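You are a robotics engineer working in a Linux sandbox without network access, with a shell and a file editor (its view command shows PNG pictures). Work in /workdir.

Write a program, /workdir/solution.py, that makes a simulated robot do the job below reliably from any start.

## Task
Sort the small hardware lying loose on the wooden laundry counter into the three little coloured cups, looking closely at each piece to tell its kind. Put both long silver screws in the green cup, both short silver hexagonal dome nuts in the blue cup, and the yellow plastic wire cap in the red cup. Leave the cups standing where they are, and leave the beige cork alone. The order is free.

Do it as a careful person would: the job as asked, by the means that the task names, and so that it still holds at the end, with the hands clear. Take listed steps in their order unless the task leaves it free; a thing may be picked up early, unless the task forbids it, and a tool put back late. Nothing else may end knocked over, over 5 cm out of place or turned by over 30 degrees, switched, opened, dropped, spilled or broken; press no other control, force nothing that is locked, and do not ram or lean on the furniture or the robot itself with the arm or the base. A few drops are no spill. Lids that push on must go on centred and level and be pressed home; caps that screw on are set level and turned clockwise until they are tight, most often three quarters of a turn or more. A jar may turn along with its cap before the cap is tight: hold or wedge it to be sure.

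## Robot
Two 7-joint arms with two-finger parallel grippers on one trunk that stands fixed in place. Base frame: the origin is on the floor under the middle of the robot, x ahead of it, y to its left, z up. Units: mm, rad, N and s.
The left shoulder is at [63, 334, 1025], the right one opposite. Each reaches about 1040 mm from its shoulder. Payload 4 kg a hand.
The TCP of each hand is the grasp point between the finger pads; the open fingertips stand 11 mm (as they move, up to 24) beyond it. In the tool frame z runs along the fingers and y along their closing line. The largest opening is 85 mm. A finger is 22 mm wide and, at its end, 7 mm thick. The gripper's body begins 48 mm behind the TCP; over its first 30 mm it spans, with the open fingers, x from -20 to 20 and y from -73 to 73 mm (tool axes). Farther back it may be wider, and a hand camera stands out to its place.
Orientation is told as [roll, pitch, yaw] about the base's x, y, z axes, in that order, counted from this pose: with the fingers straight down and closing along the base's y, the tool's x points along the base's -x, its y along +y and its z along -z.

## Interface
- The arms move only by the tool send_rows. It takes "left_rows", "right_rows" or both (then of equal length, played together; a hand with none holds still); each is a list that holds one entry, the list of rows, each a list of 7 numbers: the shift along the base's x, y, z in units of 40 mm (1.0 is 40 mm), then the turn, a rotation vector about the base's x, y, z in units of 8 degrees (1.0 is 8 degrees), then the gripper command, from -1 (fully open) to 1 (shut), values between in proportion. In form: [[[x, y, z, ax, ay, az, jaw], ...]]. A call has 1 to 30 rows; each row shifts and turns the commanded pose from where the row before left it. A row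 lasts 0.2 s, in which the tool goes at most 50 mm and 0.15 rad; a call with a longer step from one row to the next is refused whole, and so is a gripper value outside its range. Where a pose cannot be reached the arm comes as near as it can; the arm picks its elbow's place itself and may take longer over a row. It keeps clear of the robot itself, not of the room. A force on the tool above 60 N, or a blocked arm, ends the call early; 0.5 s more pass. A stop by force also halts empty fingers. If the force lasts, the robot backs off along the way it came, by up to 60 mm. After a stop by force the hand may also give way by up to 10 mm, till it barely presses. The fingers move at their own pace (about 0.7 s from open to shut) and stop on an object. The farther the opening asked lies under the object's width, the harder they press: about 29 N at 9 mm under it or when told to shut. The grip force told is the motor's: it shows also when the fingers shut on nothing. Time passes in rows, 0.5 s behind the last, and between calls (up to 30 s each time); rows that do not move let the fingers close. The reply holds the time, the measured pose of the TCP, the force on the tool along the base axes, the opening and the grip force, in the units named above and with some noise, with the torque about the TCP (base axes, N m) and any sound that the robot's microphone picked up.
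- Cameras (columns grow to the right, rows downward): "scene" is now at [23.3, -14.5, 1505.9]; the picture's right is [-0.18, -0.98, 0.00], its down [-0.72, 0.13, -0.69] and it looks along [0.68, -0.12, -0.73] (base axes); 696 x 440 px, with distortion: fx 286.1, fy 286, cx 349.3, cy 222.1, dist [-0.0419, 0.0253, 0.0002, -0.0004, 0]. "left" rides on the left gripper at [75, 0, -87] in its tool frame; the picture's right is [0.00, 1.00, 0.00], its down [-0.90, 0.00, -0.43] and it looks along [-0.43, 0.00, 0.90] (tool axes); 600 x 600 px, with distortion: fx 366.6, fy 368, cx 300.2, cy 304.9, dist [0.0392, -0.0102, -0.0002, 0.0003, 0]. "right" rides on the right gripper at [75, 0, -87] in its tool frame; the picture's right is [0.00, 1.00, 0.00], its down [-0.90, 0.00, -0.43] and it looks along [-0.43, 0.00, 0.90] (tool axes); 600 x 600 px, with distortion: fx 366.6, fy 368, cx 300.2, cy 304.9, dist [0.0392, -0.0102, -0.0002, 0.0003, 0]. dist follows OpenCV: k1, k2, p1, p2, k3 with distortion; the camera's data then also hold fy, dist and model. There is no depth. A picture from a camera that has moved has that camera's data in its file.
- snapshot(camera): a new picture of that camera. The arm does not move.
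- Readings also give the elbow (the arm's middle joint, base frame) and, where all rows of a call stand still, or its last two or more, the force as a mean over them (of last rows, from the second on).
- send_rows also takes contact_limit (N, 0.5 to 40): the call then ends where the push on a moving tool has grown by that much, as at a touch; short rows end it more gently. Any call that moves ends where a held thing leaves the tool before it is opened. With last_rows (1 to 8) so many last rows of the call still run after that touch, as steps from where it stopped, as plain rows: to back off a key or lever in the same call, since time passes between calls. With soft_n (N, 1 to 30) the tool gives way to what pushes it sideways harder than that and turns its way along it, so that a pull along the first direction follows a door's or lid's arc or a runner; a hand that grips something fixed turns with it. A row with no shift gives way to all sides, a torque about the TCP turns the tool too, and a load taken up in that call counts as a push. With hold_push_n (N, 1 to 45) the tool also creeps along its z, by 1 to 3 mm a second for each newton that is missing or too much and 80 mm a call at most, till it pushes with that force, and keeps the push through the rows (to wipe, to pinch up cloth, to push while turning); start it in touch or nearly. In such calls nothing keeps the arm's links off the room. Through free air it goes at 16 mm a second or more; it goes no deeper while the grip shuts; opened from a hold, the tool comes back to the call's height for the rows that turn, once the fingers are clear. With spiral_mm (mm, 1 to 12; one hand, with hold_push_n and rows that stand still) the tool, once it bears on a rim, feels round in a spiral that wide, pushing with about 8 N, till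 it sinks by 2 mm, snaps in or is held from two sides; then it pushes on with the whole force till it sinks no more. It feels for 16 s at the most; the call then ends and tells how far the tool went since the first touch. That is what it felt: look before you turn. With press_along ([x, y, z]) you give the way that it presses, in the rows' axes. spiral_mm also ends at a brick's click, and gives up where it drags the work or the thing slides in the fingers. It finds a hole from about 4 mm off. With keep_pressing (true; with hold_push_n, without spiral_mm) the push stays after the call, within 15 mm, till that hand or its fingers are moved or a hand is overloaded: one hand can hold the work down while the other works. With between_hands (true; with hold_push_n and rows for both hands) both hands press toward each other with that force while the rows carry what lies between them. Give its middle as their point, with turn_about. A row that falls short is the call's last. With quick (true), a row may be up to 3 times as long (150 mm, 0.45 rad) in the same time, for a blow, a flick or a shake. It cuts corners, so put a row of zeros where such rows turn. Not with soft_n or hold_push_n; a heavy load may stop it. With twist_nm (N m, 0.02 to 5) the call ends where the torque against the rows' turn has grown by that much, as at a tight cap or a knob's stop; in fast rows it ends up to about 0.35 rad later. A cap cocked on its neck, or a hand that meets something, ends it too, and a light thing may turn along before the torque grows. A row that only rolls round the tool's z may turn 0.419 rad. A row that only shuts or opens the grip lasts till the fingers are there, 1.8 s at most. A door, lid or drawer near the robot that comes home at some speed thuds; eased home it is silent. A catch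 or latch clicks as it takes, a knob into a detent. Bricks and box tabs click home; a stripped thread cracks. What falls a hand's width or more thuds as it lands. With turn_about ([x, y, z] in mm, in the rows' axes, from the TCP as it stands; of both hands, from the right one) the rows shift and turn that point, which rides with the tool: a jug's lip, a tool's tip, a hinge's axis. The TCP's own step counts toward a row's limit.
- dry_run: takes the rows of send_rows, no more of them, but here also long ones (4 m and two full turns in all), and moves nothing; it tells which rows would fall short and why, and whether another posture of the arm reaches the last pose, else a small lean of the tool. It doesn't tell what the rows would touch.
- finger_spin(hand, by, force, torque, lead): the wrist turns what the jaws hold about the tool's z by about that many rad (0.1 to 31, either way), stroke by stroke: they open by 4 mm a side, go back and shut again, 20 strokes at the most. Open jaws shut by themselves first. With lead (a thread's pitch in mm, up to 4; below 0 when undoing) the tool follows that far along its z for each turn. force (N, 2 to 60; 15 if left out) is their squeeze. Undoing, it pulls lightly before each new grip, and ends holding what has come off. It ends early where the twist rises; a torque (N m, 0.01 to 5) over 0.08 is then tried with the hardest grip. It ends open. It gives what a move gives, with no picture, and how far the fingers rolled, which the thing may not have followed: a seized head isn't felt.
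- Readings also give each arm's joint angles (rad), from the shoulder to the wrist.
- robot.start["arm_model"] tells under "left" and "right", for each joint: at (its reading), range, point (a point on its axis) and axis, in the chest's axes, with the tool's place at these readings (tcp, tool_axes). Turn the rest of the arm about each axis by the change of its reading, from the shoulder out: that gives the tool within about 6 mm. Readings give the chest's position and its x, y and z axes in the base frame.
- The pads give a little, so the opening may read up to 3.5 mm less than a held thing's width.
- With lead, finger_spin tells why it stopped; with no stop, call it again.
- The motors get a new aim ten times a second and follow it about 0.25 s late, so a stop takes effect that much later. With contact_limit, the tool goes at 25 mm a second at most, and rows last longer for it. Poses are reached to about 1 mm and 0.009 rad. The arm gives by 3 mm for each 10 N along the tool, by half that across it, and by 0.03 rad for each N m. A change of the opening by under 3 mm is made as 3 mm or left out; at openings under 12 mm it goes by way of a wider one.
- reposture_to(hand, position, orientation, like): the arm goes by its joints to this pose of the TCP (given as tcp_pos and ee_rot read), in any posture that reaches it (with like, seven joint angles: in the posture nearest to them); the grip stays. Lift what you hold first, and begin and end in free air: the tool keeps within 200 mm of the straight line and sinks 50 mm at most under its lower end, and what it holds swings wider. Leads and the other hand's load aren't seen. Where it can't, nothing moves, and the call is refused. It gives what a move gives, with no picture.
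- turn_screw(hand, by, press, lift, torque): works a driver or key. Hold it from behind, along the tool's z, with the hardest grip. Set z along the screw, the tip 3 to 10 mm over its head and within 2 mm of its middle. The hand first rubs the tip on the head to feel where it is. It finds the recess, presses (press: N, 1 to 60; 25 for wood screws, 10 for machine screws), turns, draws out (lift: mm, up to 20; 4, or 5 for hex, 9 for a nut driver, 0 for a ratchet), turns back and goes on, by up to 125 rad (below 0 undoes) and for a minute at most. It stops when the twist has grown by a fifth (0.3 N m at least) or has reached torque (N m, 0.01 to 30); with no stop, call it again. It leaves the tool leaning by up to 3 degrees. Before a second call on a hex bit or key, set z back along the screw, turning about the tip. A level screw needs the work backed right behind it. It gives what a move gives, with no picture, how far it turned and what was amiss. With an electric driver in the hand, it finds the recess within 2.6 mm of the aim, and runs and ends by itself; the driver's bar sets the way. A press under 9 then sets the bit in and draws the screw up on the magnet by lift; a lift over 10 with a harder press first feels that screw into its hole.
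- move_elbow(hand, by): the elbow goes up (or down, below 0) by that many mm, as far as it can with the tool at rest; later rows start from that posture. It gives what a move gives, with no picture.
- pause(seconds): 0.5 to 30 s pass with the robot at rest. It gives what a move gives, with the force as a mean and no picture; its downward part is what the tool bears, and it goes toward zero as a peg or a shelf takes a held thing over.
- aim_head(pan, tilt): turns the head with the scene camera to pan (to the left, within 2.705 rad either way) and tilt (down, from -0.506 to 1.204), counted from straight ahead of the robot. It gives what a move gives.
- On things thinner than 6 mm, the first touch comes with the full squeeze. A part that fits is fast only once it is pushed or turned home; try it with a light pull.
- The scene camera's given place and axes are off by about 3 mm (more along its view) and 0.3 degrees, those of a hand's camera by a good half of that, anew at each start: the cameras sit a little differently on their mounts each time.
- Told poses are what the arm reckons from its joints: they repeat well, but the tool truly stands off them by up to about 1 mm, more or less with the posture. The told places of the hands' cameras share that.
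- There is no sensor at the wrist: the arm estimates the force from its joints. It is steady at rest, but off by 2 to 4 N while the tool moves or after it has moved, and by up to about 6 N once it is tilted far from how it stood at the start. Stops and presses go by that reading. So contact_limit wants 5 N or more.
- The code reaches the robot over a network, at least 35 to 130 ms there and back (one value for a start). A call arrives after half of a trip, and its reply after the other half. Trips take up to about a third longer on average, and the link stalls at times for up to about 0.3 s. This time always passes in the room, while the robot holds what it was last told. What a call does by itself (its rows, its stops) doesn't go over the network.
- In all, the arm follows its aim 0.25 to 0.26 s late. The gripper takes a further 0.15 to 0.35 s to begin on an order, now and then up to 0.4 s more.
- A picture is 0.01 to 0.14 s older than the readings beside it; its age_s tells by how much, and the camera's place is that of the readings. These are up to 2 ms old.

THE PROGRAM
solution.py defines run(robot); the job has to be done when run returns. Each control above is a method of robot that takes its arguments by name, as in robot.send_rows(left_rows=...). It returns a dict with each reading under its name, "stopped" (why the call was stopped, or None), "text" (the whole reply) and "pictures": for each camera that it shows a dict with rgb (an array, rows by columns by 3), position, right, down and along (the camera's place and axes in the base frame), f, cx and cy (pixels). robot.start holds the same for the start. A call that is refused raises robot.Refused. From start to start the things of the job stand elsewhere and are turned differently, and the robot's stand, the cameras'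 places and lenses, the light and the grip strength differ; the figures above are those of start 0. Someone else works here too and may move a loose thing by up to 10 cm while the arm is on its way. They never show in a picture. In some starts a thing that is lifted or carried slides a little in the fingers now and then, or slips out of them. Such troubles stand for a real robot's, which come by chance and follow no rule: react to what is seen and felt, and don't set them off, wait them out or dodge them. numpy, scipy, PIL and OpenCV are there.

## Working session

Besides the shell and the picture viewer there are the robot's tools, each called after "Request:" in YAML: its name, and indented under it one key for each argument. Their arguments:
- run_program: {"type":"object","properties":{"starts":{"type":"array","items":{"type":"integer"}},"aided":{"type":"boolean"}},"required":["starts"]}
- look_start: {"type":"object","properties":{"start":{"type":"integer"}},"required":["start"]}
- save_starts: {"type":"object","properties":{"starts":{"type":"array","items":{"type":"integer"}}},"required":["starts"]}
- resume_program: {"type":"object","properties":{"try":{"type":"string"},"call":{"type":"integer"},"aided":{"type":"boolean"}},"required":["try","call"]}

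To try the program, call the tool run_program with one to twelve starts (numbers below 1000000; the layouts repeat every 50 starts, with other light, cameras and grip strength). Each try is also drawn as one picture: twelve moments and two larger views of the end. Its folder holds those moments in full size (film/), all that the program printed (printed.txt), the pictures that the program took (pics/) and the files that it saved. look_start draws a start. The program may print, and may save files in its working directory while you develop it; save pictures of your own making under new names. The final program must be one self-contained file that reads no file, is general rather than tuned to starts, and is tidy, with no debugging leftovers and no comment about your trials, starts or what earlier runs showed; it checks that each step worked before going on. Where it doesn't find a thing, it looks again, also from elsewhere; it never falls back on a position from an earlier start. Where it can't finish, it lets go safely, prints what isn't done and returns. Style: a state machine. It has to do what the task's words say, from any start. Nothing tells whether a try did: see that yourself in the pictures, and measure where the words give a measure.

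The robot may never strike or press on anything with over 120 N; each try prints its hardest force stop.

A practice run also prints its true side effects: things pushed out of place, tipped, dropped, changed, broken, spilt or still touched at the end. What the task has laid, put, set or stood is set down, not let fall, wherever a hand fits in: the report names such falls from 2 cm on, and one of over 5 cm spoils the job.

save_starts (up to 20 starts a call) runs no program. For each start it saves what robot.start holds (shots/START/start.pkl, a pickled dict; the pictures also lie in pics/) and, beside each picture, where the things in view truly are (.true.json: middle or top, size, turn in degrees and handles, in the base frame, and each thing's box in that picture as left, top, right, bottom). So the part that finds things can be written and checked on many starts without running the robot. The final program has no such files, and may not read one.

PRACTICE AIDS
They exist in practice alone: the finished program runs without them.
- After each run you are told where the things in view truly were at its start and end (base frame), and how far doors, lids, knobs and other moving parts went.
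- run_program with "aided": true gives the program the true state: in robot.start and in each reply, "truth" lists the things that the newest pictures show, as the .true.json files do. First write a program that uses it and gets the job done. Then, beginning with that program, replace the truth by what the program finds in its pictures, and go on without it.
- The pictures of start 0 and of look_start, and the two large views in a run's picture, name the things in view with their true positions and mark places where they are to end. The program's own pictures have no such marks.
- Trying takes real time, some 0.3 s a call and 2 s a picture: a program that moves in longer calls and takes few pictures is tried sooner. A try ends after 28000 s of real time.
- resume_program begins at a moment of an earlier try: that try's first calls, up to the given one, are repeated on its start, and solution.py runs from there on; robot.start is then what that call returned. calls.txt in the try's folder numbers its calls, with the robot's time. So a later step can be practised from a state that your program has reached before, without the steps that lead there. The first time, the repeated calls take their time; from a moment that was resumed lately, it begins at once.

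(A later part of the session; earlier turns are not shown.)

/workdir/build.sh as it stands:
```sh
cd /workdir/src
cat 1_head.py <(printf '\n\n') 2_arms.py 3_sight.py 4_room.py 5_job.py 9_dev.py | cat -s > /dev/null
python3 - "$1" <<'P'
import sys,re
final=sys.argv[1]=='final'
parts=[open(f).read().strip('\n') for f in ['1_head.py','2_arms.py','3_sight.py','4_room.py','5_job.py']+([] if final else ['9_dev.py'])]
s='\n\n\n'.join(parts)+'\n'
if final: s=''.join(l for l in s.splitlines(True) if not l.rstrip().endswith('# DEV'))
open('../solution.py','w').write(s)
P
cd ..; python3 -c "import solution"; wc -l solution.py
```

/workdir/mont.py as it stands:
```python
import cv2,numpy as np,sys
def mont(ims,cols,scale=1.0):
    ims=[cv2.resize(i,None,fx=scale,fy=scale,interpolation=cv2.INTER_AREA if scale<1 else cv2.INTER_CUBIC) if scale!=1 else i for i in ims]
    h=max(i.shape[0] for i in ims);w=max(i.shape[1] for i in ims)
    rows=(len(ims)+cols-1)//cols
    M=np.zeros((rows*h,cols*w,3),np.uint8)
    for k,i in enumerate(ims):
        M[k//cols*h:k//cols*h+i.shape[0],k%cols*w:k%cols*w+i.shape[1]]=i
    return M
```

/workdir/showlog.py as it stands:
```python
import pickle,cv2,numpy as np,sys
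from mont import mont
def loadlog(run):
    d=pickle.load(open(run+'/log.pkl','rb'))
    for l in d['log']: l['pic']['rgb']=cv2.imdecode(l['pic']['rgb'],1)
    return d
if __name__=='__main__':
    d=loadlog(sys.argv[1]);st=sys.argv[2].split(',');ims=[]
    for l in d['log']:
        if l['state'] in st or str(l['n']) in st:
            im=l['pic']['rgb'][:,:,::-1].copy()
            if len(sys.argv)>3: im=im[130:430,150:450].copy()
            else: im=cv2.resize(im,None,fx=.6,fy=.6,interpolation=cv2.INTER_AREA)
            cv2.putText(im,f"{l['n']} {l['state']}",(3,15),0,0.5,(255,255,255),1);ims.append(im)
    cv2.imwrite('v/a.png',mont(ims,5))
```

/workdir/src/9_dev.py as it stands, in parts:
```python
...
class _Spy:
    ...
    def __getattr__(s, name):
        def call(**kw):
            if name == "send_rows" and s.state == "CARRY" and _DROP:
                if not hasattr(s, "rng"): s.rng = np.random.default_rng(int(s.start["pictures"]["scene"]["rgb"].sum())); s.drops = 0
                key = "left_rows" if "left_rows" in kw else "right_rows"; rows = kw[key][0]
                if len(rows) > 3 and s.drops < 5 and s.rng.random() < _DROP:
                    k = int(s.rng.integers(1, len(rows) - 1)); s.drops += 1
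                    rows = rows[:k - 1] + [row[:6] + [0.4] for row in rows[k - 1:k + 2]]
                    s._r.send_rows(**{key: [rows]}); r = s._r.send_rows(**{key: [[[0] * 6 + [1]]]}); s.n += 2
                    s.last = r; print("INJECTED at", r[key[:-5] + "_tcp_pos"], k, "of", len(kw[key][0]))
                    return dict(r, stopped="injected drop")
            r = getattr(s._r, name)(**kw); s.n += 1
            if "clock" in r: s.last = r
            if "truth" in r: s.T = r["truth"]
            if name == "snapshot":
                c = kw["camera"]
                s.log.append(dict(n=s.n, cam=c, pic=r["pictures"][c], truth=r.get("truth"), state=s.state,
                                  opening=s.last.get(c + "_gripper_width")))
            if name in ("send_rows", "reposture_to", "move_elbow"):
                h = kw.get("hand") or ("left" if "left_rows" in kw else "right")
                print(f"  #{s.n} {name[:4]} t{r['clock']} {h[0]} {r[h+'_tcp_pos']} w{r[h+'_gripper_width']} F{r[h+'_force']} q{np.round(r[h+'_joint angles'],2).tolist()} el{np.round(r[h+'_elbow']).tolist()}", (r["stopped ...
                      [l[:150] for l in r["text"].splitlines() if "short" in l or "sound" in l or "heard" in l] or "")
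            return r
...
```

Request:
run_program:
  starts: [50,51,52,53,54,56]
  aided: true

```text
start 50: the program crashed; ended at 76 s after 37 calls; force stops 0; side effects: wood screw is still touched; picture: runs/018_start50/film.png
truly, at the start (base frame, mm): wood screw middle [631.0, -159.0, 903.0], turned 159.0 degrees; muffin cup middle [702.0, -233.0, 916.0], turned -17.0 degrees; wood screw middle [582.0, 19.0, 903.0], turned 167.0 degrees; cap nut middle [565.0, -258.0, 906.0], turned -146.0 degrees; muffin cup middle [817.0, -170.0, 916.0], turned 142.0 degrees; cap nut middle [683.0, -73.0, 906.0], turned -150.0 degrees; wire cap middle [611.0, -223.0, 911.0], turned 112.0 degrees; muffin cup middle [765.0, 18.0, 916.0], turned 160.0 degrees; empty root soda can middle [560.0, -510.0, 961.0], turned 120.0 degrees; cork middle [723.0, 180.0, 915.0], turned 90.0 degrees; empty lime fizz can middle [560.0, -600.0, 961.0], turned 90.0 degrees
truly, at the end (base frame, mm): wood screw middle [631.0, -159.0, 903.0], turned 159.0 degrees; muffin cup middle [702.0, -233.0, 916.0], turned -17.0 degrees; wood screw middle [582.0, 19.0, 946.0], turned 167.0 degrees; cap nut middle [565.0, -258.0, 906.0], turned -146.0 degrees; muffin cup middle [817.0, -170.0, 916.0], turned 142.0 degrees; cap nut middle [683.0, -73.0, 906.0], turned -150.0 degrees; wire cap middle [611.0, -223.0, 911.0], turned 112.0 degrees; cork middle [723.0, 180.0, 915.0], turned 90.0 degrees; peg drawer middle [683.0, -205.0, 735.0], slid to 0.0 (shut 0.0, open 450.0); iron middle [960.0, 40.0, 976.0], turned 90.0 degrees; tumble dryer start button middle [484.0, 365.0, 760.0], slid to -0.0 (shut 0.0, open 2.0)
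truly, parts that move: shelf pins drawer slides from 0 (shut) to 100 (open) mm: 0 at the start, 0 to 0 on the way, 0 at the end; nuts drawer slides from 0 (shut) to 100 (open) mm: 0 at the start, 0 to 0 on the way, 0 at the end; wire caps drawer slides from 0 (shut) to 100 (open) mm: 0 at the start, 0 to 0 on the way, 0 at the end; left minus contact slides from 0 (shut) to 4 (open) mm: -0 at the start, -0 to -0 on the way, -0 at the end; right minus contact slides from 0 (shut) to 4 (open) mm: -0 at the start, -0 to -0 on the way, -0 at the end; peg drawer slides from 0 (shut) to 450 (open) mm: 0 at the start, 0 to 0 on the way, 0 at the end; iron heat dial turns from 0 (shut) to 270 (open) degrees: 0 at the start, 0 to 0 on the way, 0 at the end; felt pads drawer slides from 0 (shut) to 100 (open) mm: 0 at the start, 0 to 0 on the way, 0 at the end
                                                                                                                                                                                                                                                                                                                                                                                                                                                                                                                                                                                                                                                                                                                                                                                                                                                                                                                                                                                                                                                                                                                                        
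Traceback (most recent call last):
  File "solution.py", line 1183, in run
    job.run()
    ~~~~~~~^^
  File "solution.py", line 797, in run
    state = getattr(self, state.name.lower())()
  File "solution.py", line 1178, in g
    return f()
  File "solution.py", line 1041, in carry
    self.carry_to(self.goal, opening)
    ~~~~~~~~~~~~~^^^^^^^^^^^^^^^^^^^^
  File "solution.py", line 911, in carry_to
    self.arms.move(self.hand, start, *Planner(self.room, self.hand).route(start, hover, opening, shun), step=30)
    ~~~~~~~~~~~~~~^^^^^^^^^^^^^^^^^^^^^^^^^^^^^^^^^^^^^^^^^^^^^^^^^^^^^^^^^^^^^^^^^^^^^^^^^^^^^^^^^^^^^^^^^^^^^^
  File "solution.py", line 211, in move
    stopped = self.send(hand, self.rows(hand, waypoints, step), **options)
  File "solution.py", line 202, in send
    self.now = self.robot.send_rows(**{hand + "_rows": [rows[first:first + 30]]}, **options)
               ~~~~~~~~~~~~~~~~~~~~^^^^^^^^^^^^^^^^^^^^^^^^^^^^^^^^^^^^^^^^^^^^^^^^^^^^^^^^^
  File "solution.py", line 1148, in call
    if len(rows) > 3 and s.drops < 5 and s.rng.random() < _DROP:
                         ^^^^^^^^^^^
TypeError: '<' not supported between instances of 'function' and 'int'

start 51: the program crashed; ended at 79 s after 37 calls; force stops 0; side effects: cap nut is still touched; picture: runs/018_start51/film.png
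truly, at the start (base frame, mm): wood screw middle [520.0, -295.0, 903.0], turned -63.0 degrees; muffin cup middle [598.0, -237.0, 916.0], turned 34.0 degrees; wood screw middle [627.0, -46.0, 903.0], turned -18.0 degrees; cap nut middle [704.0, -244.0, 906.0], turned -16.0 degrees; muffin cup middle [638.0, -116.0, 916.0], turned 92.0 degrees; cap nut middle [681.0, -11.0, 906.0], turned 22.0 degrees; wire cap middle [492.0, -55.0, 911.0], turned -74.0 degrees; muffin cup middle [602.0, 68.0, 916.0], turned 141.0 degrees; cork middle [587.0, 180.0, 915.0], turned 90.0 degrees; felt pad middle [383.0, -600.0, 1283.0], turned 178.0 degrees; felt pad middle [315.0, -600.0, 1283.0], turned 177.0 degrees; nuts drawer middle [349.0, -623.0, 1162.0], slid to 0.0 (shut 0.0, open 100.0); shelf pins drawer middle [349.0, -623.0, 1229.0], slid to 0.0 (shut 0.0, open 100.0); felt pad middle [349.0, -618.0, 1283.0], turned 179.0 degrees; empty root soda can middle [560.0, -510.0, 961.0], turned 120.0 degrees; spare drawer knob middle [264.0, -600.0, 1292.0], turned 175.0 degrees
truly, at the end (base frame, mm): wood screw middle [520.0, -295.0, 903.0], turned -63.0 degrees; muffin cup middle [598.0, -237.0, 916.0], turned 34.0 degrees; wood screw middle [627.0, -46.0, 903.0], turned -18.0 degrees; muffin cup middle [638.0, -116.0, 916.0], turned 92.0 degrees; cap nut middle [677.0, -11.0, 949.0], turned 21.0 degrees; wire cap middle [492.0, -55.0, 911.0], turned -74.0 degrees; muffin cup middle [602.0, 68.0, 916.0], turned 141.0 degrees; cork middle [587.0, 180.0, 915.0], turned 90.0 degrees; iron middle [960.0, 40.0, 976.0], turned 90.0 degrees; peg drawer middle [683.0, -205.0, 735.0], slid to 0.0 (shut 0.0, open 450.0); iron cord middle [1007.0, -202.0, 913.0]
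truly, parts that move: nuts drawer slides from 0 (shut) to 100 (open) mm: 0 at the start, 0 to 0 on the way, 0 at the end; shelf pins drawer slides from 0 (shut) to 100 (open) mm: 0 at the start, 0 to 0 on the way, 0 at the end; felt pads drawer slides from 0 (shut) to 100 (open) mm: 0 at the start, 0 to 0 on the way, 0 at the end; wire caps drawer slides from 0 (shut) to 100 (open) mm: 0 at the start, 0 to 0 on the way, 0 at the end; left minus contact slides from 0 (shut) to 4 (open) mm: -0 at the start, -0 to -0 on the way, -0 at the end; right minus contact slides from 0 (shut) to 4 (open) mm: -0 at the start, -0 to -0 on the way, -0 at the end; peg drawer slides from 0 (shut) to 450 (open) mm: 0 at the start, 0 to 0 on the way, 0 at the end; iron heat dial turns from 0 (shut) to 270 (open) degrees: 0 at the start, 0 to 0 on the way, 0 at the end
                                                                                                                                                                                                                                                                                                                                                                                                                                                                                                                                                                                                                                                                                                                                                                                                                                                                                                                                                                                                                                                                                                                                        
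Traceback (most recent call last):
  File "solution.py", line 1183, in run
    job.run()
    ~~~~~~~^^
  File "solution.py", line 797, in run
    state = getattr(self, state.name.lower())()
  File "solution.py", line 1178, in g
    return f()
  File "solution.py", line 1041, in carry
    self.carry_to(self.goal, opening)
    ~~~~~~~~~~~~~^^^^^^^^^^^^^^^^^^^^
  File "solution.py", line 911, in carry_to
    self.arms.move(self.hand, start, *Planner(self.room, self.hand).route(start, hover, opening, shun), step=30)
    ~~~~~~~~~~~~~~^^^^^^^^^^^^^^^^^^^^^^^^^^^^^^^^^^^^^^^^^^^^^^^^^^^^^^^^^^^^^^^^^^^^^^^^^^^^^^^^^^^^^^^^^^^^^^
  File "solution.py", line 211, in move
    stopped = self.send(hand, self.rows(hand, waypoints, step), **options)
  File "solution.py", line 202, in send
    self.now = self.robot.send_rows(**{hand + "_rows": [rows[first:first + 30]]}, **options)
               ~~~~~~~~~~~~~~~~~~~~^^^^^^^^^^^^^^^^^^^^^^^^^^^^^^^^^^^^^^^^^^^^^^^^^^^^^^^^^
  File "solution.py", line 1148, in call
    if len(rows) > 3 and s.drops < 5 and s.rng.random() < _DROP:
                         ^^^^^^^^^^^
TypeError: '<' not supported between instances of 'function' and 'int'

start 52: the program crashed; ended at 79 s after 37 calls; force stops 0; side effects: cap nut is still touched; picture: runs/018_start52/film.png
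truly, at the start (base frame, mm): wood screw middle [581.0, -89.0, 903.0], turned 4.0 degrees; muffin cup middle [664.0, -141.0, 916.0], turned 18.0 degrees; wood screw middle [504.0, -330.0, 903.0], turned 130.0 degrees; cap nut middle [608.0, -390.0, 906.0], turned -178.0 degrees; muffin cup middle [745.0, -47.0, 916.0], turned 169.0 degrees; cap nut middle [514.0, 205.0, 906.0], turned -4.0 degrees; wire cap middle [551.0, -115.0, 911.0], turned -34.0 degrees; muffin cup middle [632.0, 70.0, 916.0], turned -131.0 degrees; cork middle [602.0, 180.0, 915.0], turned 90.0 degrees; empty root soda can middle [560.0, -510.0, 961.0], turned 120.0 degrees; empty lime fizz can middle [560.0, -600.0, 961.0], turned 90.0 degrees; tumble dryer start button middle [484.0, 365.0, 760.0], slid to -0.0 (shut 0.0, open 2.0)
truly, at the end (base frame, mm): wood screw middle [504.0, -330.0, 903.0], turned 130.0 degrees; cap nut middle [608.0, -390.0, 906.0], turned -178.0 degrees; muffin cup middle [745.0, -47.0, 916.0], turned 169.0 degrees; cap nut middle [512.0, 203.0, 949.0], turned -5.0 degrees; muffin cup middle [632.0, 70.0, 916.0], turned -131.0 degrees; cork middle [602.0, 180.0, 915.0], turned 90.0 degrees; tumble dryer start button middle [484.0, 365.0, 760.0], slid to -0.0 (shut 0.0, open 2.0); tumble dryer power button middle [484.0, 470.0, 760.0], slid to -0.0 (shut 0.0, open 2.0); hand towel middle [755.0, 549.0, 859.0], its own corners [[841.0, 416.0, 857.0], [841.0, 677.0, 857.0], [835.0, 679.0, 863.0], [834.0, 418.0, 863.0]], 57% lying open
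truly, parts that move: tumble dryer start button slides from 0 (shut) to 2 (open) mm: -0 at the start, -0 to -0 on the way, -0 at the end; shelf pins drawer slides from 0 (shut) to 100 (open) mm: 0 at the start, 0 to 0 on the way, 0 at the end; nuts drawer slides from 0 (shut) to 100 (open) mm: 0 at the start, 0 to 0 on the way, 0 at the end; felt pads drawer slides from 0 (shut) to 100 (open) mm: 0 at the start, 0 to 0 on the way, 0 at the end; bumpers drawer slides from 0 (shut) to 100 (open) mm: 0 at the start, 0 to 0 on the way, 0 at the end; screws drawer slides from 0 (shut) to 100 (open) mm: 0 at the start, 0 to 0 on the way, 0 at the end; left minus contact slides from 0 (shut) to 4 (open) mm: -0 at the start, -0 to -0 on the way, -0 at the end; right minus contact slides from 0 (shut) to 4 (open) mm: -0 at the start, -0 to -0 on the way, -0 at the end
                                                                                                                                                                                                                                                                                                                                                                                                                                                                                                                                                                                                                                                                                                                                                                                                                                                                                                                                                                                                                                                                                                                                        
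Traceback (most recent call last):
  File "solution.py", line 1183, in run
    job.run()
    ~~~~~~~^^
  File "solution.py", line 797, in run
    state = getattr(self, state.name.lower())()
  File "solution.py", line 1178, in g
    return f()
  File "solution.py", line 1041, in carry
    self.carry_to(self.goal, opening)
    ~~~~~~~~~~~~~^^^^^^^^^^^^^^^^^^^^
  File "solution.py", line 911, in carry_to
    self.arms.move(self.hand, start, *Planner(self.room, self.hand).route(start, hover, opening, shun), step=30)
    ~~~~~~~~~~~~~~^^^^^^^^^^^^^^^^^^^^^^^^^^^^^^^^^^^^^^^^^^^^^^^^^^^^^^^^^^^^^^^^^^^^^^^^^^^^^^^^^^^^^^^^^^^^^^
  File "solution.py", line 211, in move
    stopped = self.send(hand, self.rows(hand, waypoints, step), **options)
  File "solution.py", line 202, in send
    self.now = self.robot.send_rows(**{hand + "_rows": [rows[first:first + 30]]}, **options)
               ~~~~~~~~~~~~~~~~~~~~^^^^^^^^^^^^^^^^^^^^^^^^^^^^^^^^^^^^^^^^^^^^^^^^^^^^^^^^^
  File "solution.py", line 1148, in call
    if len(rows) > 3 and s.drops < 5 and s.rng.random() < _DROP:
                         ^^^^^^^^^^^
TypeError: '<' not supported between instances of 'function' and 'int'

start 53: the program crashed; ended at 72 s after 37 calls; force stops 0; side effects: cap nut is still touched; picture: runs/018_start53/film.png
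truly, at the start (base frame, mm): wood screw middle [527.0, -230.0, 903.0], turned -101.0 degrees; muffin cup middle [807.0, -361.0, 916.0], turned -15.0 degrees; wood screw middle [474.0, 5.0, 903.0], turned 63.0 degrees; cap nut middle [718.0, -420.0, 906.0], turned -120.0 degrees; muffin cup middle [823.0, -157.0, 916.0], turned 170.0 degrees; cap nut middle [794.0, 50.0, 906.0], turned 18.0 degrees; wire cap middle [710.0, -150.0, 911.0], turned -66.0 degrees; muffin cup middle [624.0, -91.0, 916.0], turned -80.0 degrees; cork middle [725.0, 180.0, 915.0], turned 90.0 degrees; felt pad middle [315.0, -600.0, 1283.0], turned 177.0 degrees; spare drawer knob middle [264.0, -600.0, 1292.0], turned 175.0 degrees; wire cap middle [196.0, -600.0, 1226.0], turned -179.0 degrees; door bumper middle [196.0, -600.0, 1153.0], turned 178.0 degrees; spare drawer knob middle [196.0, -600.0, 1292.0], turned 177.0 degrees; shelf pins drawer middle [349.0, -622.0, 1229.0], slid to 0.0 (shut 0.0, open 100.0); felt pad middle [349.0, -618.0, 1283.0], turned 179.0 degrees
truly, at the end (base frame, mm): wood screw middle [527.0, -230.0, 903.0], turned -101.0 degrees; wood screw middle [474.0, 5.0, 903.0], turned 63.0 degrees; muffin cup middle [823.0, -157.0, 916.0], turned 170.0 degrees; cap nut middle [777.0, 40.0, 949.0], turned 18.0 degrees; wire cap middle [710.0, -150.0, 911.0], turned -66.0 degrees; muffin cup middle [624.0, -91.0, 916.0], turned -80.0 degrees; cork middle [725.0, 180.0, 915.0], turned 90.0 degrees; iron middle [960.0, 41.0, 976.0], turned 90.0 degrees; iron cord middle [1007.0, -202.0, 913.0]; peg drawer middle [683.0, -205.0, 735.0], slid to 0.0 (shut 0.0, open 450.0); iron plug middle [1080.0, -274.0, 965.0], turned -90.0 degrees
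truly, parts that move: shelf pins drawer slides from 0 (shut) to 100 (open) mm: 0 at the start, 0 to 0 on the way, 0 at the end; wire caps drawer slides from 0 (shut) to 100 (open) mm: 0 at the start, 0 to 0 on the way, 0 at the end; nuts drawer slides from 0 (shut) to 100 (open) mm: 0 at the start, 0 to 0 on the way, 0 at the end; felt pads drawer slides from 0 (shut) to 100 (open) mm: 0 at the start, 0 to 0 on the way, 0 at the end; left minus contact slides from 0 (shut) to 4 (open) mm: -0 at the start, -0 to -0 on the way, -0 at the end; right minus contact slides from 0 (shut) to 4 (open) mm: -0 at the start, -0 to -0 on the way, -0 at the end; peg drawer slides from 0 (shut) to 450 (open) mm: 0 at the start, 0 to 0 on the way, 0 at the end; iron heat dial turns from 0 (shut) to 270 (open) degrees: 0 at the start, 0 to 0 on the way, 0 at the end
                                                                                                                                                                                                                                                                                                                                                                                                                                                                                                                                                                                                                                                                                                                                                                                                                                                                                                                                                                                                                                                                                                                                        
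Traceback (most recent call last):
  File "solution.py", line 1183, in run
    job.run()
    ~~~~~~~^^
  File "solution.py", line 797, in run
    state = getattr(self, state.name.lower())()
  File "solution.py", line 1178, in g
    return f()
  File "solution.py", line 1041, in carry
    self.carry_to(self.goal, opening)
    ~~~~~~~~~~~~~^^^^^^^^^^^^^^^^^^^^
  File "solution.py", line 911, in carry_to
    self.arms.move(self.hand, start, *Planner(self.room, self.hand).route(start, hover, opening, shun), step=30)
    ~~~~~~~~~~~~~~^^^^^^^^^^^^^^^^^^^^^^^^^^^^^^^^^^^^^^^^^^^^^^^^^^^^^^^^^^^^^^^^^^^^^^^^^^^^^^^^^^^^^^^^^^^^^^
  File "solution.py", line 211, in move
    stopped = self.send(hand, self.rows(hand, waypoints, step), **options)
  File "solution.py", line 202, in send
    self.now = self.robot.send_rows(**{hand + "_rows": [rows[first:first + 30]]}, **options)
               ~~~~~~~~~~~~~~~~~~~~^^^^^^^^^^^^^^^^^^^^^^^^^^^^^^^^^^^^^^^^^^^^^^^^^^^^^^^^^
  File "solution.py", line 1148, in call
    if len(rows) > 3 and s.drops < 5 and s.rng.random() < _DROP:
                         ^^^^^^^^^^^
TypeError: '<' not supported between instances of 'function' and 'int'

start 54: the program crashed; ended at 82 s after 37 calls; force stops 0; side effects: wire cap is still touched; picture: runs/018_start54/film.png
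truly, at the start (base frame, mm): wood screw middle [474.0, -342.0, 903.0], turned 83.0 degrees; muffin cup middle [596.0, -240.0, 916.0], turned 38.0 degrees; wood screw middle [504.0, -204.0, 903.0], turned 110.0 degrees; cap nut middle [552.0, -89.0, 906.0], turned 59.0 degrees; muffin cup middle [808.0, -175.0, 916.0], turned 149.0 degrees; cap nut middle [479.0, 163.0, 906.0], turned 159.0 degrees; wire cap middle [512.0, 225.0, 911.0], turned -106.0 degrees; muffin cup middle [644.0, -2.0, 916.0], turned 70.0 degrees; cork middle [608.0, 180.0, 915.0], turned 90.0 degrees; cap nut middle [315.0, -600.0, 1155.0], turned -177.0 degrees; felt pad middle [383.0, -600.0, 1283.0], turned 178.0 degrees; nuts drawer middle [349.0, -622.0, 1162.0], slid to 0.0 (shut 0.0, open 100.0); empty root soda can middle [560.0, -510.0, 961.0], turned 120.0 degrees; felt pad middle [315.0, -600.0, 1283.0], turned 177.0 degrees; shelf pins drawer middle [349.0, -622.0, 1229.0], slid to 0.0 (shut 0.0, open 100.0); felt pad middle [349.0, -618.0, 1283.0], turned 179.0 degrees
truly, at the end (base frame, mm): muffin cup middle [808.0, -175.0, 916.0], turned 149.0 degrees; cap nut middle [479.0, 163.0, 906.0], turned 159.0 degrees; wire cap middle [508.0, 222.0, 953.0], turned -106.0 degrees; muffin cup middle [644.0, -2.0, 916.0], turned 70.0 degrees; cork middle [608.0, 180.0, 915.0], turned 90.0 degrees; tumble dryer start button middle [484.0, 365.0, 760.0], slid to -0.0 (shut 0.0, open 2.0); tumble dryer program dial middle [475.0, 625.0, 776.0], turned to -0.0 degrees (shut 0.0, open 315.0)
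truly, parts that move: nuts drawer slides from 0 (shut) to 100 (open) mm: 0 at the start, 0 to 0 on the way, 0 at the end; shelf pins drawer slides from 0 (shut) to 100 (open) mm: 0 at the start, 0 to 0 on the way, 0 at the end; felt pads drawer slides from 0 (shut) to 100 (open) mm: 0 at the start, 0 to 0 on the way, 0 at the end; wire caps drawer slides from 0 (shut) to 100 (open) mm: 0 at the start, 0 to 0 on the way, 0 at the end; left minus contact slides from 0 (shut) to 4 (open) mm: -0 at the start, -0 to -0 on the way, -0 at the end; right minus contact slides from 0 (shut) to 4 (open) mm: -0 at the start, -0 to -0 on the way, -0 at the end; peg drawer slides from 0 (shut) to 450 (open) mm: 0 at the start, 0 to 0 on the way, 0 at the end; iron heat dial turns from 0 (shut) to 270 (open) degrees: 0 at the start, 0 to 0 on the way, 0 at the end
                                                                                                                                                                                                                                                                                                                                                                                                                                                                                                                                                                                                                                                                                                                                                                                                                                                                                                                                                                                                                                                                                                                                        
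Traceback (most recent call last):
  File "solution.py", line 1183, in run
    job.run()
    ~~~~~~~^^
  File "solution.py", line 797, in run
    state = getattr(self, state.name.lower())()
  File "solution.py", line 1178, in g
    return f()
  File "solution.py", line 1041, in carry
    self.carry_to(self.goal, opening)
    ~~~~~~~~~~~~~^^^^^^^^^^^^^^^^^^^^
  File "solution.py", line 911, in carry_to
    self.arms.move(self.hand, start, *Planner(self.room, self.hand).route(start, hover, opening, shun), step=30)
    ~~~~~~~~~~~~~~^^^^^^^^^^^^^^^^^^^^^^^^^^^^^^^^^^^^^^^^^^^^^^^^^^^^^^^^^^^^^^^^^^^^^^^^^^^^^^^^^^^^^^^^^^^^^^
  File "solution.py", line 211, in move
    stopped = self.send(hand, self.rows(hand, waypoints, step), **options)
  File "solution.py", line 202, in send
    self.now = self.robot.send_rows(**{hand + "_rows": [rows[first:first + 30]]}, **options)
               ~~~~~~~~~~~~~~~~~~~~^^^^^^^^^^^^^^^^^^^^^^^^^^^^^^^^^^^^^^^^^^^^^^^^^^^^^^^^^
  File "solution.py", line 1148, in call
    if len(rows) > 3 and s.drops < 5 and s.rng.random() < _DROP:
                         ^^^^^^^^^^^
TypeError: '<' not supported between instances of 'function' and 'int'

start 56: the program crashed; ended at 78 s after 37 calls; force stops 0; side effects: cap nut is still touched; picture: runs/018_start56/film.png
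truly, at the start (base frame, mm): wood screw middle [607.0, -245.0, 903.0], turned 24.0 degrees; muffin cup middle [758.0, -238.0, 916.0], turned 153.0 degrees; wood screw middle [607.0, -153.0, 903.0], turned 117.0 degrees; cap nut middle [705.0, -406.0, 906.0], turned -112.0 degrees; muffin cup middle [827.0, -117.0, 916.0], turned 120.0 degrees; cap nut middle [609.0, 159.0, 906.0], turned 145.0 degrees; wire cap middle [593.0, 77.0, 911.0], turned 116.0 degrees; muffin cup middle [701.0, 45.0, 916.0], turned 119.0 degrees; cork middle [660.0, 238.0, 915.0], turned 90.0 degrees; empty root soda can middle [560.0, -510.0, 961.0], turned 120.0 degrees; nuts drawer middle [349.0, -623.0, 1162.0], slid to 0.0 (shut 0.0, open 100.0); tumble dryer start button middle [484.0, 365.0, 760.0], slid to -0.0 (shut 0.0, open 2.0)
truly, at the end (base frame, mm): cap nut middle [705.0, -406.0, 906.0], turned -112.0 degrees; muffin cup middle [827.0, -117.0, 916.0], turned 120.0 degrees; cap nut middle [604.0, 153.0, 949.0], turned 145.0 degrees; wire cap middle [593.0, 77.0, 911.0], turned 116.0 degrees; muffin cup middle [701.0, 45.0, 916.0], turned 119.0 degrees; cork middle [660.0, 238.0, 915.0], turned 90.0 degrees; tumble dryer start button middle [484.0, 365.0, 760.0], slid to -0.0 (shut 0.0, open 2.0); iron middle [960.0, 40.0, 976.0], turned 90.0 degrees; tumble dryer power button middle [484.0, 470.0, 760.0], slid to -0.0 (shut 0.0, open 2.0); hand towel middle [755.0, 549.0, 859.0], its own corners [[841.0, 416.0, 857.0], [841.0, 677.0, 857.0], [835.0, 679.0, 863.0], [834.0, 418.0, 863.0]], 57% lying open; peg drawer middle [683.0, -205.0, 735.0], slid to 0.0 (shut 0.0, open 450.0)
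truly, parts that move: nuts drawer slides from 0 (shut) to 100 (open) mm: 0 at the start, 0 to 0 on the way, 0 at the end; tumble dryer start button slides from 0 (shut) to 2 (open) mm: -0 at the start, -0 to -0 on the way, -0 at the end; shelf pins drawer slides from 0 (shut) to 100 (open) mm: 0 at the start, 0 to 0 on the way, 0 at the end; wednesday morning slider slides from 0 (shut) to 42 (open) mm: 0 at the start, 0 to 0 on the way, 0 at the end; left minus contact slides from 0 (shut) to 4 (open) mm: -0 at the start, -0 to -0 on the way, -0 at the end; right minus contact slides from 0 (shut) to 4 (open) mm: -0 at the start, -0 to -0 on the way, -0 at the end; peg drawer slides from 0 (shut) to 450 (open) mm: 0 at the start, 0 to 0 on the way, 0 at the end; iron heat dial turns from 0 (shut) to 270 (open) degrees: 0 at the start, 0 to 0 on the way, 0 at the end
                                                                                                                                                                                                                                                                                                                                                                                                                                                                                                                                                                                                                                                                                                                                                                                                                                                                                                                                                                                                                                                                                                                                        
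Traceback (most recent call last):
  File "solution.py", line 1183, in run
    job.run()
    ~~~~~~~^^
  File "solution.py", line 797, in run
    state = getattr(self, state.name.lower())()
  File "solution.py", line 1178, in g
    return f()
  File "solution.py", line 1041, in carry
    self.carry_to(self.goal, opening)
    ~~~~~~~~~~~~~^^^^^^^^^^^^^^^^^^^^
  File "solution.py", line 911, in carry_to
    self.arms.move(self.hand, start, *Planner(self.room, self.hand).route(start, hover, opening, shun), step=30)
    ~~~~~~~~~~~~~~^^^^^^^^^^^^^^^^^^^^^^^^^^^^^^^^^^^^^^^^^^^^^^^^^^^^^^^^^^^^^^^^^^^^^^^^^^^^^^^^^^^^^^^^^^^^^^
  File "solution.py", line 211, in move
    stopped = self.send(hand, self.rows(hand, waypoints, step), **options)
  File "solution.py", line 202, in send
    self.now = self.robot.send_rows(**{hand + "_rows": [rows[first:first + 30]]}, **options)
               ~~~~~~~~~~~~~~~~~~~~^^^^^^^^^^^^^^^^^^^^^^^^^^^^^^^^^^^^^^^^^^^^^^^^^^^^^^^^^
  File "solution.py", line 1148, in call
    if len(rows) > 3 and s.drops < 5 and s.rng.random() < _DROP:
                         ^^^^^^^^^^^
TypeError: '<' not supported between instances of 'function' and 'int'
```

```bash
cd /workdir && python3 chk.py 'runs/018*' | grep -v "carry: injected"
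```

```text
== 018_start50 falls [] tries 1 search 0 carry 1 setdown 0 norefine 0 areas []
     Traceback (most recent call last):
     TypeError: '<' not supported between instances of 'function' and 'int'
     NOT FINISHED
== 018_start51 falls [] tries 1 search 0 carry 1 setdown 0 norefine 0 areas []
     Traceback (most recent call last):
     TypeError: '<' not supported between instances of 'function' and 'int'
     NOT FINISHED
== 018_start52 falls [] tries 1 search 0 carry 1 setdown 0 norefine 0 areas []
     Traceback (most recent call last):
     TypeError: '<' not supported between instances of 'function' and 'int'
     NOT FINISHED
== 018_start53 falls [] tries 1 search 0 carry 1 setdown 0 norefine 0 areas []
     Traceback (most recent call last):
     TypeError: '<' not supported between instances of 'function' and 'int'
     NOT FINISHED
== 018_start54 falls [] tries 1 search 0 carry 1 setdown 0 norefine 0 areas []
     Traceback (most recent call last):
     TypeError: '<' not supported between instances of 'function' and 'int'
     NOT FINISHED
== 018_start56 falls [] tries 1 search 0 carry 1 setdown 0 norefine 0 areas []
     Traceback (most recent call last):
     TypeError: '<' not supported between instances of 'function' and 'int'
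     NOT FINISHED
```

```bash
cd /workdir && sed -i 's/if not hasattr(s, "rng"):/if "rng" not in s.__dict__:/' src/9_dev.py; bash build.sh dev; rm -rf runs/018*
```

```text
1188 solution.py
```

Request:
run_program:
  starts: [50,51]
  aided: true

```text
start 50: the program ran to its end; ended at 379 s after 218 calls; force stops 0; side effects: none; picture: runs/019_start50/film.png
truly, at the start (base frame, mm): wood screw middle [631.0, -159.0, 903.0], turned 159.0 degrees; muffin cup middle [702.0, -233.0, 916.0], turned -17.0 degrees; wood screw middle [582.0, 19.0, 903.0], turned 167.0 degrees; cap nut middle [565.0, -258.0, 906.0], turned -146.0 degrees; muffin cup middle [817.0, -170.0, 916.0], turned 142.0 degrees; cap nut middle [683.0, -73.0, 906.0], turned -150.0 degrees; wire cap middle [611.0, -223.0, 911.0], turned 112.0 degrees; muffin cup middle [765.0, 18.0, 916.0], turned 160.0 degrees; empty root soda can middle [560.0, -510.0, 961.0], turned 120.0 degrees; cork middle [723.0, 180.0, 915.0], turned 90.0 degrees; empty lime fizz can middle [560.0, -600.0, 961.0], turned 90.0 degrees
truly, at the end (base frame, mm): wood screw middle [655.0, -315.0, 910.0], turned 86.0 degrees; muffin cup middle [654.0, -315.0, 916.0], turned -19.0 degrees; wood screw middle [657.0, -322.0, 912.0], turned 143.0 degrees; muffin cup middle [817.0, -170.0, 916.0], turned 142.0 degrees; wire cap middle [773.0, 23.0, 914.0], turned 148.0 degrees; muffin cup middle [765.0, 18.0, 916.0], turned 160.0 degrees; cap nut middle [315.0, -600.0, 1155.0], turned -177.0 degrees; felt pad middle [315.0, -600.0, 1283.0], turned 177.0 degrees; door bumper middle [264.0, -600.0, 1153.0], turned 177.0 degrees; felt pad middle [383.0, -600.0, 1283.0], turned 178.0 degrees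; shelf pins drawer middle [349.0, -623.0, 1229.0], slid to 0.0 (shut 0.0, open 100.0); felt pad middle [349.0, -618.0, 1283.0], turned 179.0 degrees; nuts drawer middle [349.0, -623.0, 1162.0], slid to 0.0 (shut 0.0, open 100.0); wire caps drawer middle [230.0, -623.0, 1229.0], slid to 0.0 (shut 0.0, open 100.0); felt pads drawer middle [349.0, -623.0, 1295.0], slid to 0.0 (shut 0.0, open 100.0); bumpers drawer middle [230.0, -623.0, 1162.0], slid to 0.0 (shut 0.0, open 100.0)
truly, parts that move: shelf pins drawer slides from 0 (shut) to 100 (open) mm: 0 at the start, 0 to 0 on the way, 0 at the end; nuts drawer slides from 0 (shut) to 100 (open) mm: 0 at the start, 0 to 0 on the way, 0 at the end; left minus contact slides from 0 (shut) to 4 (open) mm: -0 at the start, -0 to -0 on the way, -0 at the end; right minus contact slides from 0 (shut) to 4 (open) mm: -0 at the start, -0 to -0 on the way, -0 at the end; peg drawer slides from 0 (shut) to 450 (open) mm: 0 at the start, 0 to 0 on the way, 0 at the end; iron heat dial turns from 0 (shut) to 270 (open) degrees: 0 at the start, 0 to 0 on the way, 0 at the end; tumble dryer start button slides from 0 (shut) to 2 (open) mm: -0 at the start, -0 to -0 on the way, -0 at the end; wire caps drawer slides from 0 (shut) to 100 (open) mm: 0 at the start, 0 to 0 on the way, 0 at the end

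start 51: the program ran to its end; ended at 821 s after 520 calls; force stops 0; side effects: none; picture: runs/019_start51/film.png
truly, at the start (base frame, mm): wood screw middle [520.0, -295.0, 903.0], turned -63.0 degrees; muffin cup middle [598.0, -237.0, 916.0], turned 34.0 degrees; wood screw middle [627.0, -46.0, 903.0], turned -18.0 degrees; cap nut middle [704.0, -244.0, 906.0], turned -16.0 degrees; muffin cup middle [638.0, -116.0, 916.0], turned 92.0 degrees; cap nut middle [681.0, -11.0, 906.0], turned 22.0 degrees; wire cap middle [492.0, -55.0, 911.0], turned -74.0 degrees; muffin cup middle [602.0, 68.0, 916.0], turned 141.0 degrees; cork middle [587.0, 180.0, 915.0], turned 90.0 degrees; felt pad middle [383.0, -600.0, 1283.0], turned 178.0 degrees; felt pad middle [315.0, -600.0, 1283.0], turned 177.0 degrees; nuts drawer middle [349.0, -623.0, 1162.0], slid to 0.0 (shut 0.0, open 100.0); shelf pins drawer middle [349.0, -623.0, 1229.0], slid to 0.0 (shut 0.0, open 100.0); felt pad middle [349.0, -618.0, 1283.0], turned 179.0 degrees; empty root soda can middle [560.0, -510.0, 961.0], turned 120.0 degrees; spare drawer knob middle [264.0, -600.0, 1292.0], turned 175.0 degrees
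truly, at the end (base frame, mm): wood screw middle [598.0, -236.0, 911.0], turned -77.0 degrees; muffin cup middle [598.0, -237.0, 916.0], turned 34.0 degrees; wood screw middle [587.0, -208.0, 903.0], turned -98.0 degrees; cap nut middle [655.0, -144.0, 906.0], turned -11.0 degrees; muffin cup middle [638.0, -116.0, 916.0], turned 92.0 degrees; cap nut middle [634.0, -118.0, 910.0], turned -11.0 degrees; wire cap middle [604.0, 69.0, 915.0], turned -68.0 degrees; muffin cup middle [602.0, 68.0, 916.0], turned 141.0 degrees; cap nut middle [315.0, -600.0, 1155.0], turned -177.0 degrees; shelf pin middle [383.0, -600.0, 1217.0], turned 177.0 degrees; door bumper middle [264.0, -600.0, 1153.0], turned 177.0 degrees; felt pad middle [383.0, -600.0, 1283.0], turned 178.0 degrees; shelf pins drawer middle [349.0, -623.0, 1229.0], slid to 0.0 (shut 0.0, open 100.0); nuts drawer middle [349.0, -623.0, 1162.0], slid to 0.0 (shut 0.0, open 100.0); wire caps drawer middle [230.0, -623.0, 1229.0], slid to 0.0 (shut 0.0, open 100.0); felt pads drawer middle [349.0, -623.0, 1295.0], slid to 0.0 (shut 0.0, open 100.0)
truly, parts that move: nuts drawer slides from 0 (shut) to 100 (open) mm: 0 at the start, 0 to 0 on the way, 0 at the end; shelf pins drawer slides from 0 (shut) to 100 (open) mm: 0 at the start, 0 to 0 on the way, 0 at the end; felt pads drawer slides from 0 (shut) to 100 (open) mm: 0 at the start, 0 to 0 on the way, 0 at the end; wire caps drawer slides from 0 (shut) to 100 (open) mm: 0 at the start, 0 to 0 on the way, 0 at the end; left minus contact slides from 0 (shut) to 4 (open) mm: -0 at the start, -0 to -0 on the way, -0 at the end; right minus contact slides from 0 (shut) to 4 (open) mm: -0 at the start, -0 to -0 on the way, -0 at the end; peg drawer slides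 from 0 (shut) to 450 (open) mm: 0 at the start, 0 to 0 on the way, 0 at the end; iron heat dial turns from 0 (shut) to 270 (open) degrees: 0 at the start, 0 to 0 on the way, 0 at the end
```

```bash
cd /workdir && python3 chk.py 'runs/019*' | grep -v "carry: injected"
```

```text
== 019_start50 falls [17.1, 11.2, 11.3, 16.8] tries 9 search 0 carry 9 setdown 0 norefine 0 areas ['234', '181', '308', '334', '230']
     INJECTED at [688.3, -207.0, 967.8] 8 of 11
     INJECTED at [635.1, -184.3, 970.3] 1 of 12
     INJECTED at [814.9, -172.6, 970.5] 15 of 17
     INJECTED at [805.3, -166.1, 972.6] 12 of 16
     INJECTED at [647.3, -193.1, 970.1] 6 of 25
       #127 send t219.4 r [610.6, -222.4, 968.4] w11.6  ['heard: thud']
     moved 42 RECOVER muffin cup [ 654. -315.  916.] 0 by 95.0
     in cups [[('nut', 11, 14), ('nut', 5, 10)], [('screw', 1, 10), ('screw', 7, 12)], [('cap', 9, 14)]]
== 019_start51 falls [15.9, 13.5, 11.5] tries 14 search 141 carry 8 setdown 0 norefine 0 areas ['218', '56', '224', '168', '169']
     INJECTED at [587.8, -195.2, 969.7] 7 of 11
     INJECTED at [592.9, -197.2, 967.5] 1 of 5
     INJECTED at [638.1, -118.5, 968.7] 5 of 7
     INJECTED at [579.6, -253.5, 968.9] 2 of 5
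     INJECTED at [594.6, -219.0, 968.8] 2 of 5
     Not done: 1 of 2 screw(s) not in the green cup; 1 of 2 nut(s) not in the blue cup
     NOT FINISHED
     in cups [[('nut', 32, 6), ('nut', 4, 10)], [('cap', 2, 15)], [('screw', 1, 11), ('screw', 31, 3)]]
```

```bash
cd /workdir && grep -vE "^  #|^STATE (CHOOSE|SEARCH|SURVEY)" runs/019_start51/printed.txt | cut -c1-120 | awk '/STATE CARRY 37/{f=1} f' | grep -vE "touch|contents|STATE (INSPECT_CUP|RELEASE|CONFIRM)|release|cup \[" | head -90
```

```text
STATE CARRY 37 nut[682.5 -11.8]
   area 218.25 before 0.0
   plan screw left [628.04 -44.97 900.66  -1.9   -0.02  -0.06] 0.9 3.1
   plan screw right [628.04 -44.97 900.     1.25   0.     0.  ] 0.4 1.5
STATE INSPECT_PIECE 50 screw[627.2 -47.3]
STATE APPROACH 52 screw[628.  -47.9]
   plan screw left [628.75 -45.54 900.66  -1.89  -0.02  -0.06] 0.9 3.1
   plan screw right [628.75 -45.54 900.     1.25   0.     0.  ] 0.4 1.5
   refine [-0.4 -0.3] [0.  0.8]
STATE GRASP 55 screw[627.5 -48.2]
STATE CARRY 61 screw[627.5 -48.2]
INJECTED at [587.8, -195.2, 969.7] 7 of 11
carry: injected drop
STATE RECOVER 63 screw[627.5 -48.2]
   plan cap left [490.51 -57.54 900.     0.49   0.     0.  ] 0.6 1.9
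   plan cap right [490.51 -57.54 900.     0.49   0.     0.  ] 0.0 1.9
STATE INSPECT_PIECE 68 cap[490.5 -57.5]
STATE APPROACH 70 cap[492.4 -57.3]
   plan cap left [492.4  -57.33 900.    -0.84   0.     0.  ] 0.0 1.9
   plan cap right [492.4  -57.33 900.     0.55   0.     0.  ] 0.0 1.9
   refine [-0.5  0.3] [-0.2  1.2]
STATE GRASP 73 cap[491.9 -57. ]
STATE CARRY 79 cap[491.9 -57. ]
   area 56.5 before 0.0
   plan screw left [ 586.47 -156.09  902.45    0.35    0.09   -0.07] 2.2 1.9
   plan screw right [ 586.47 -156.09  900.      0.35    0.      0.  ] 0.3 1.5
STATE INSPECT_PIECE 92 screw[ 584.1 -156.9]
STATE APPROACH 94 screw[ 584.  -156.8]
   plan screw left [ 586.29 -155.83  902.45    0.4     0.09   -0.07] 2.2 1.9
   plan screw right [ 586.29 -155.83  900.      0.4     0.      0.  ] 0.2 1.5
   refine [-1.5 -0.4] [-0.2  0.8]
STATE GRASP 97 screw[ 582.4 -157.1]
STATE CARRY 103 screw[ 582.4 -157.1]
INJECTED at [592.9, -197.2, 967.5] 1 of 5
carry: injected drop
STATE RECOVER 105 screw[ 582.4 -157.1]
   plan nut left [ 706.42 -250.67  905.66   -0.83    0.37   -0.4 ] 8.9 2.9
   plan nut right [ 698.46 -247.12  900.      0.22    0.      0.  ] 0.0 3.8
STATE INSPECT_PIECE 110 nut[ 702.4 -246.2]
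STATE APPROACH 112 nut[ 703.2 -246.3]
   plan nut left [ 707.36 -250.68  905.66   -0.82    0.37   -0.39] 8.9 3.6
   plan nut right [ 699.36 -247.23  900.      0.23    0.      0.  ] 0.0 3.8
   refine [2.1 0.6] [-0.2  1.2]
STATE GRASP 115 nut[ 705.3 -245.7]
STATE CARRY 121 nut[ 705.3 -245.7]
INJECTED at [638.1, -118.5, 968.7] 5 of 7
carry: injected drop
STATE RECOVER 123 nut[ 705.3 -245.7]
   area 224.25 before 222.25
   plan screw right [ 521.41 -295.98  900.      0.45    0.      0.  ] 0.2 1.5
STATE INSPECT_PIECE 130 screw[ 519.2 -297.1]
STATE APPROACH 132 screw[ 519.5 -296.3]
   plan screw right [ 521.75 -295.15  900.      0.48    0.      0.  ] 0.2 1.5
   refine [-0.5  0.2] [-0.2  0.8]
STATE GRASP 135 screw[ 519.  -296.1]
STATE CARRY 141 screw[ 519.  -296.1]
INJECTED at [579.6, -253.5, 968.9] 2 of 5
carry: injected drop
STATE RECOVER 143 screw[ 519.  -296.1]
   plan screw right [ 541.37 -279.93  900.      0.41    0.      0.  ] 0.2 1.5
STATE INSPECT_PIECE 148 screw[ 539.1 -280.9]
STATE APPROACH 150 screw[ 540.1 -280.7]
   plan screw right [ 542.38 -279.64  900.      0.42    0.      0.  ] 0.2 1.5
   refine [-1.2  0. ] [-0.2  0.8]
STATE GRASP 153 screw[ 538.9 -280.6]
STATE CARRY 159 screw[ 538.9 -280.6]
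   area 168.5 before 0.0
   plan screw left [ 583.9  -157.83  902.45    0.39    0.09   -0.07] 2.2 1.9
   plan screw right [ 583.9  -157.83  900.      0.39    0.      0.  ] 0.2 1.5
STATE INSPECT_PIECE 172 screw[ 581.6 -158.8]
STATE APPROACH 174 screw[ 581.5 -158.6]
   plan screw left [ 583.86 -157.75  902.45    0.34    0.09   -0.07] 2.2 2.3
   plan screw right [ 583.86 -157.75  900.      0.34    0.      0.  ] 0.2 1.5
   refine [-1.1 -0. ] [-0.2  0.8]
STATE GRASP 177 screw[ 580.5 -158.6]
STATE CARRY 183 screw[ 580.5 -158.6]
INJECTED at [594.6, -219.0, 968.8] 2 of 5
carry: injected drop
STATE RECOVER 185 screw[ 580.5 -158.6]
   area 169.25 before 171.25
   plan screw left [ 583.91 -208.96  903.75   -0.17    0.16   -0.13] 139.1 6.1
   plan screw right [ 583.91 -208.96  902.45   -0.17    0.04   -0.11] 138.6 3.4
STATE INSPECT_PIECE 196 screw[ 586.4 -209.4]
   plan screw left [ 583.4  -208.73  903.75   -0.15    0.16   -0.13] 139.1 5.6
   plan screw right [ 583.4  -208.73  902.45   -0.15    0.04   -0.11] 138.6 3.7
STATE INSPECT_PIECE 262 screw[ 585.9 -209.1]
   plan nut left [ 567.32 -206.68  903.09   -1.02    0.05   -0.18] 5.3 4.4
   plan nut right [ 567.32 -206.68  903.09   -1.02    0.05   -0.18] 5.9 2.2
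STATE INSPECT_PIECE 288 nut[ 570.5 -211.8]
   plan screw left [ 583.47 -207.36  903.75   -0.14    0.16   -0.12] 139.1 5.4
```

```bash
cd /workdir && grep -E "^STATE (INSPECT_PIECE|APPROACH|GRASP|RECOVER)" runs/019_start51/printed.txt | tail -8; python3 showlog.py runs/019_start51 125,127,187,191,193,195,197,199,201,203,205,207,209,211,263
```

```text
STATE GRASP 177 screw[ 580.5 -158.6]
STATE RECOVER 185 screw[ 580.5 -158.6]
STATE INSPECT_PIECE 196 screw[ 586.4 -209.4]
STATE INSPECT_PIECE 262 screw[ 585.9 -209.1]
STATE INSPECT_PIECE 288 nut[ 570.5 -211.8]
STATE INSPECT_PIECE 346 screw[ 585.9 -207.7]
STATE INSPECT_PIECE 396 screw[ 585.8 -208.7]
STATE INSPECT_PIECE 446 screw[ 586.3 -208.4]Traceback (most recent call last):
  File "/workdir/showlog.py", line 15, in <module>
    cv2.imwrite('v/a.png',mont(ims,5))
                          ~~~~^^^^^^^
  File "/workdir/mont.py", line 4, in mont
    h=max(i.shape[0] for i in ims);w=max(i.shape[1] for i in ims)
ValueError: max() iterable argument is empty
```

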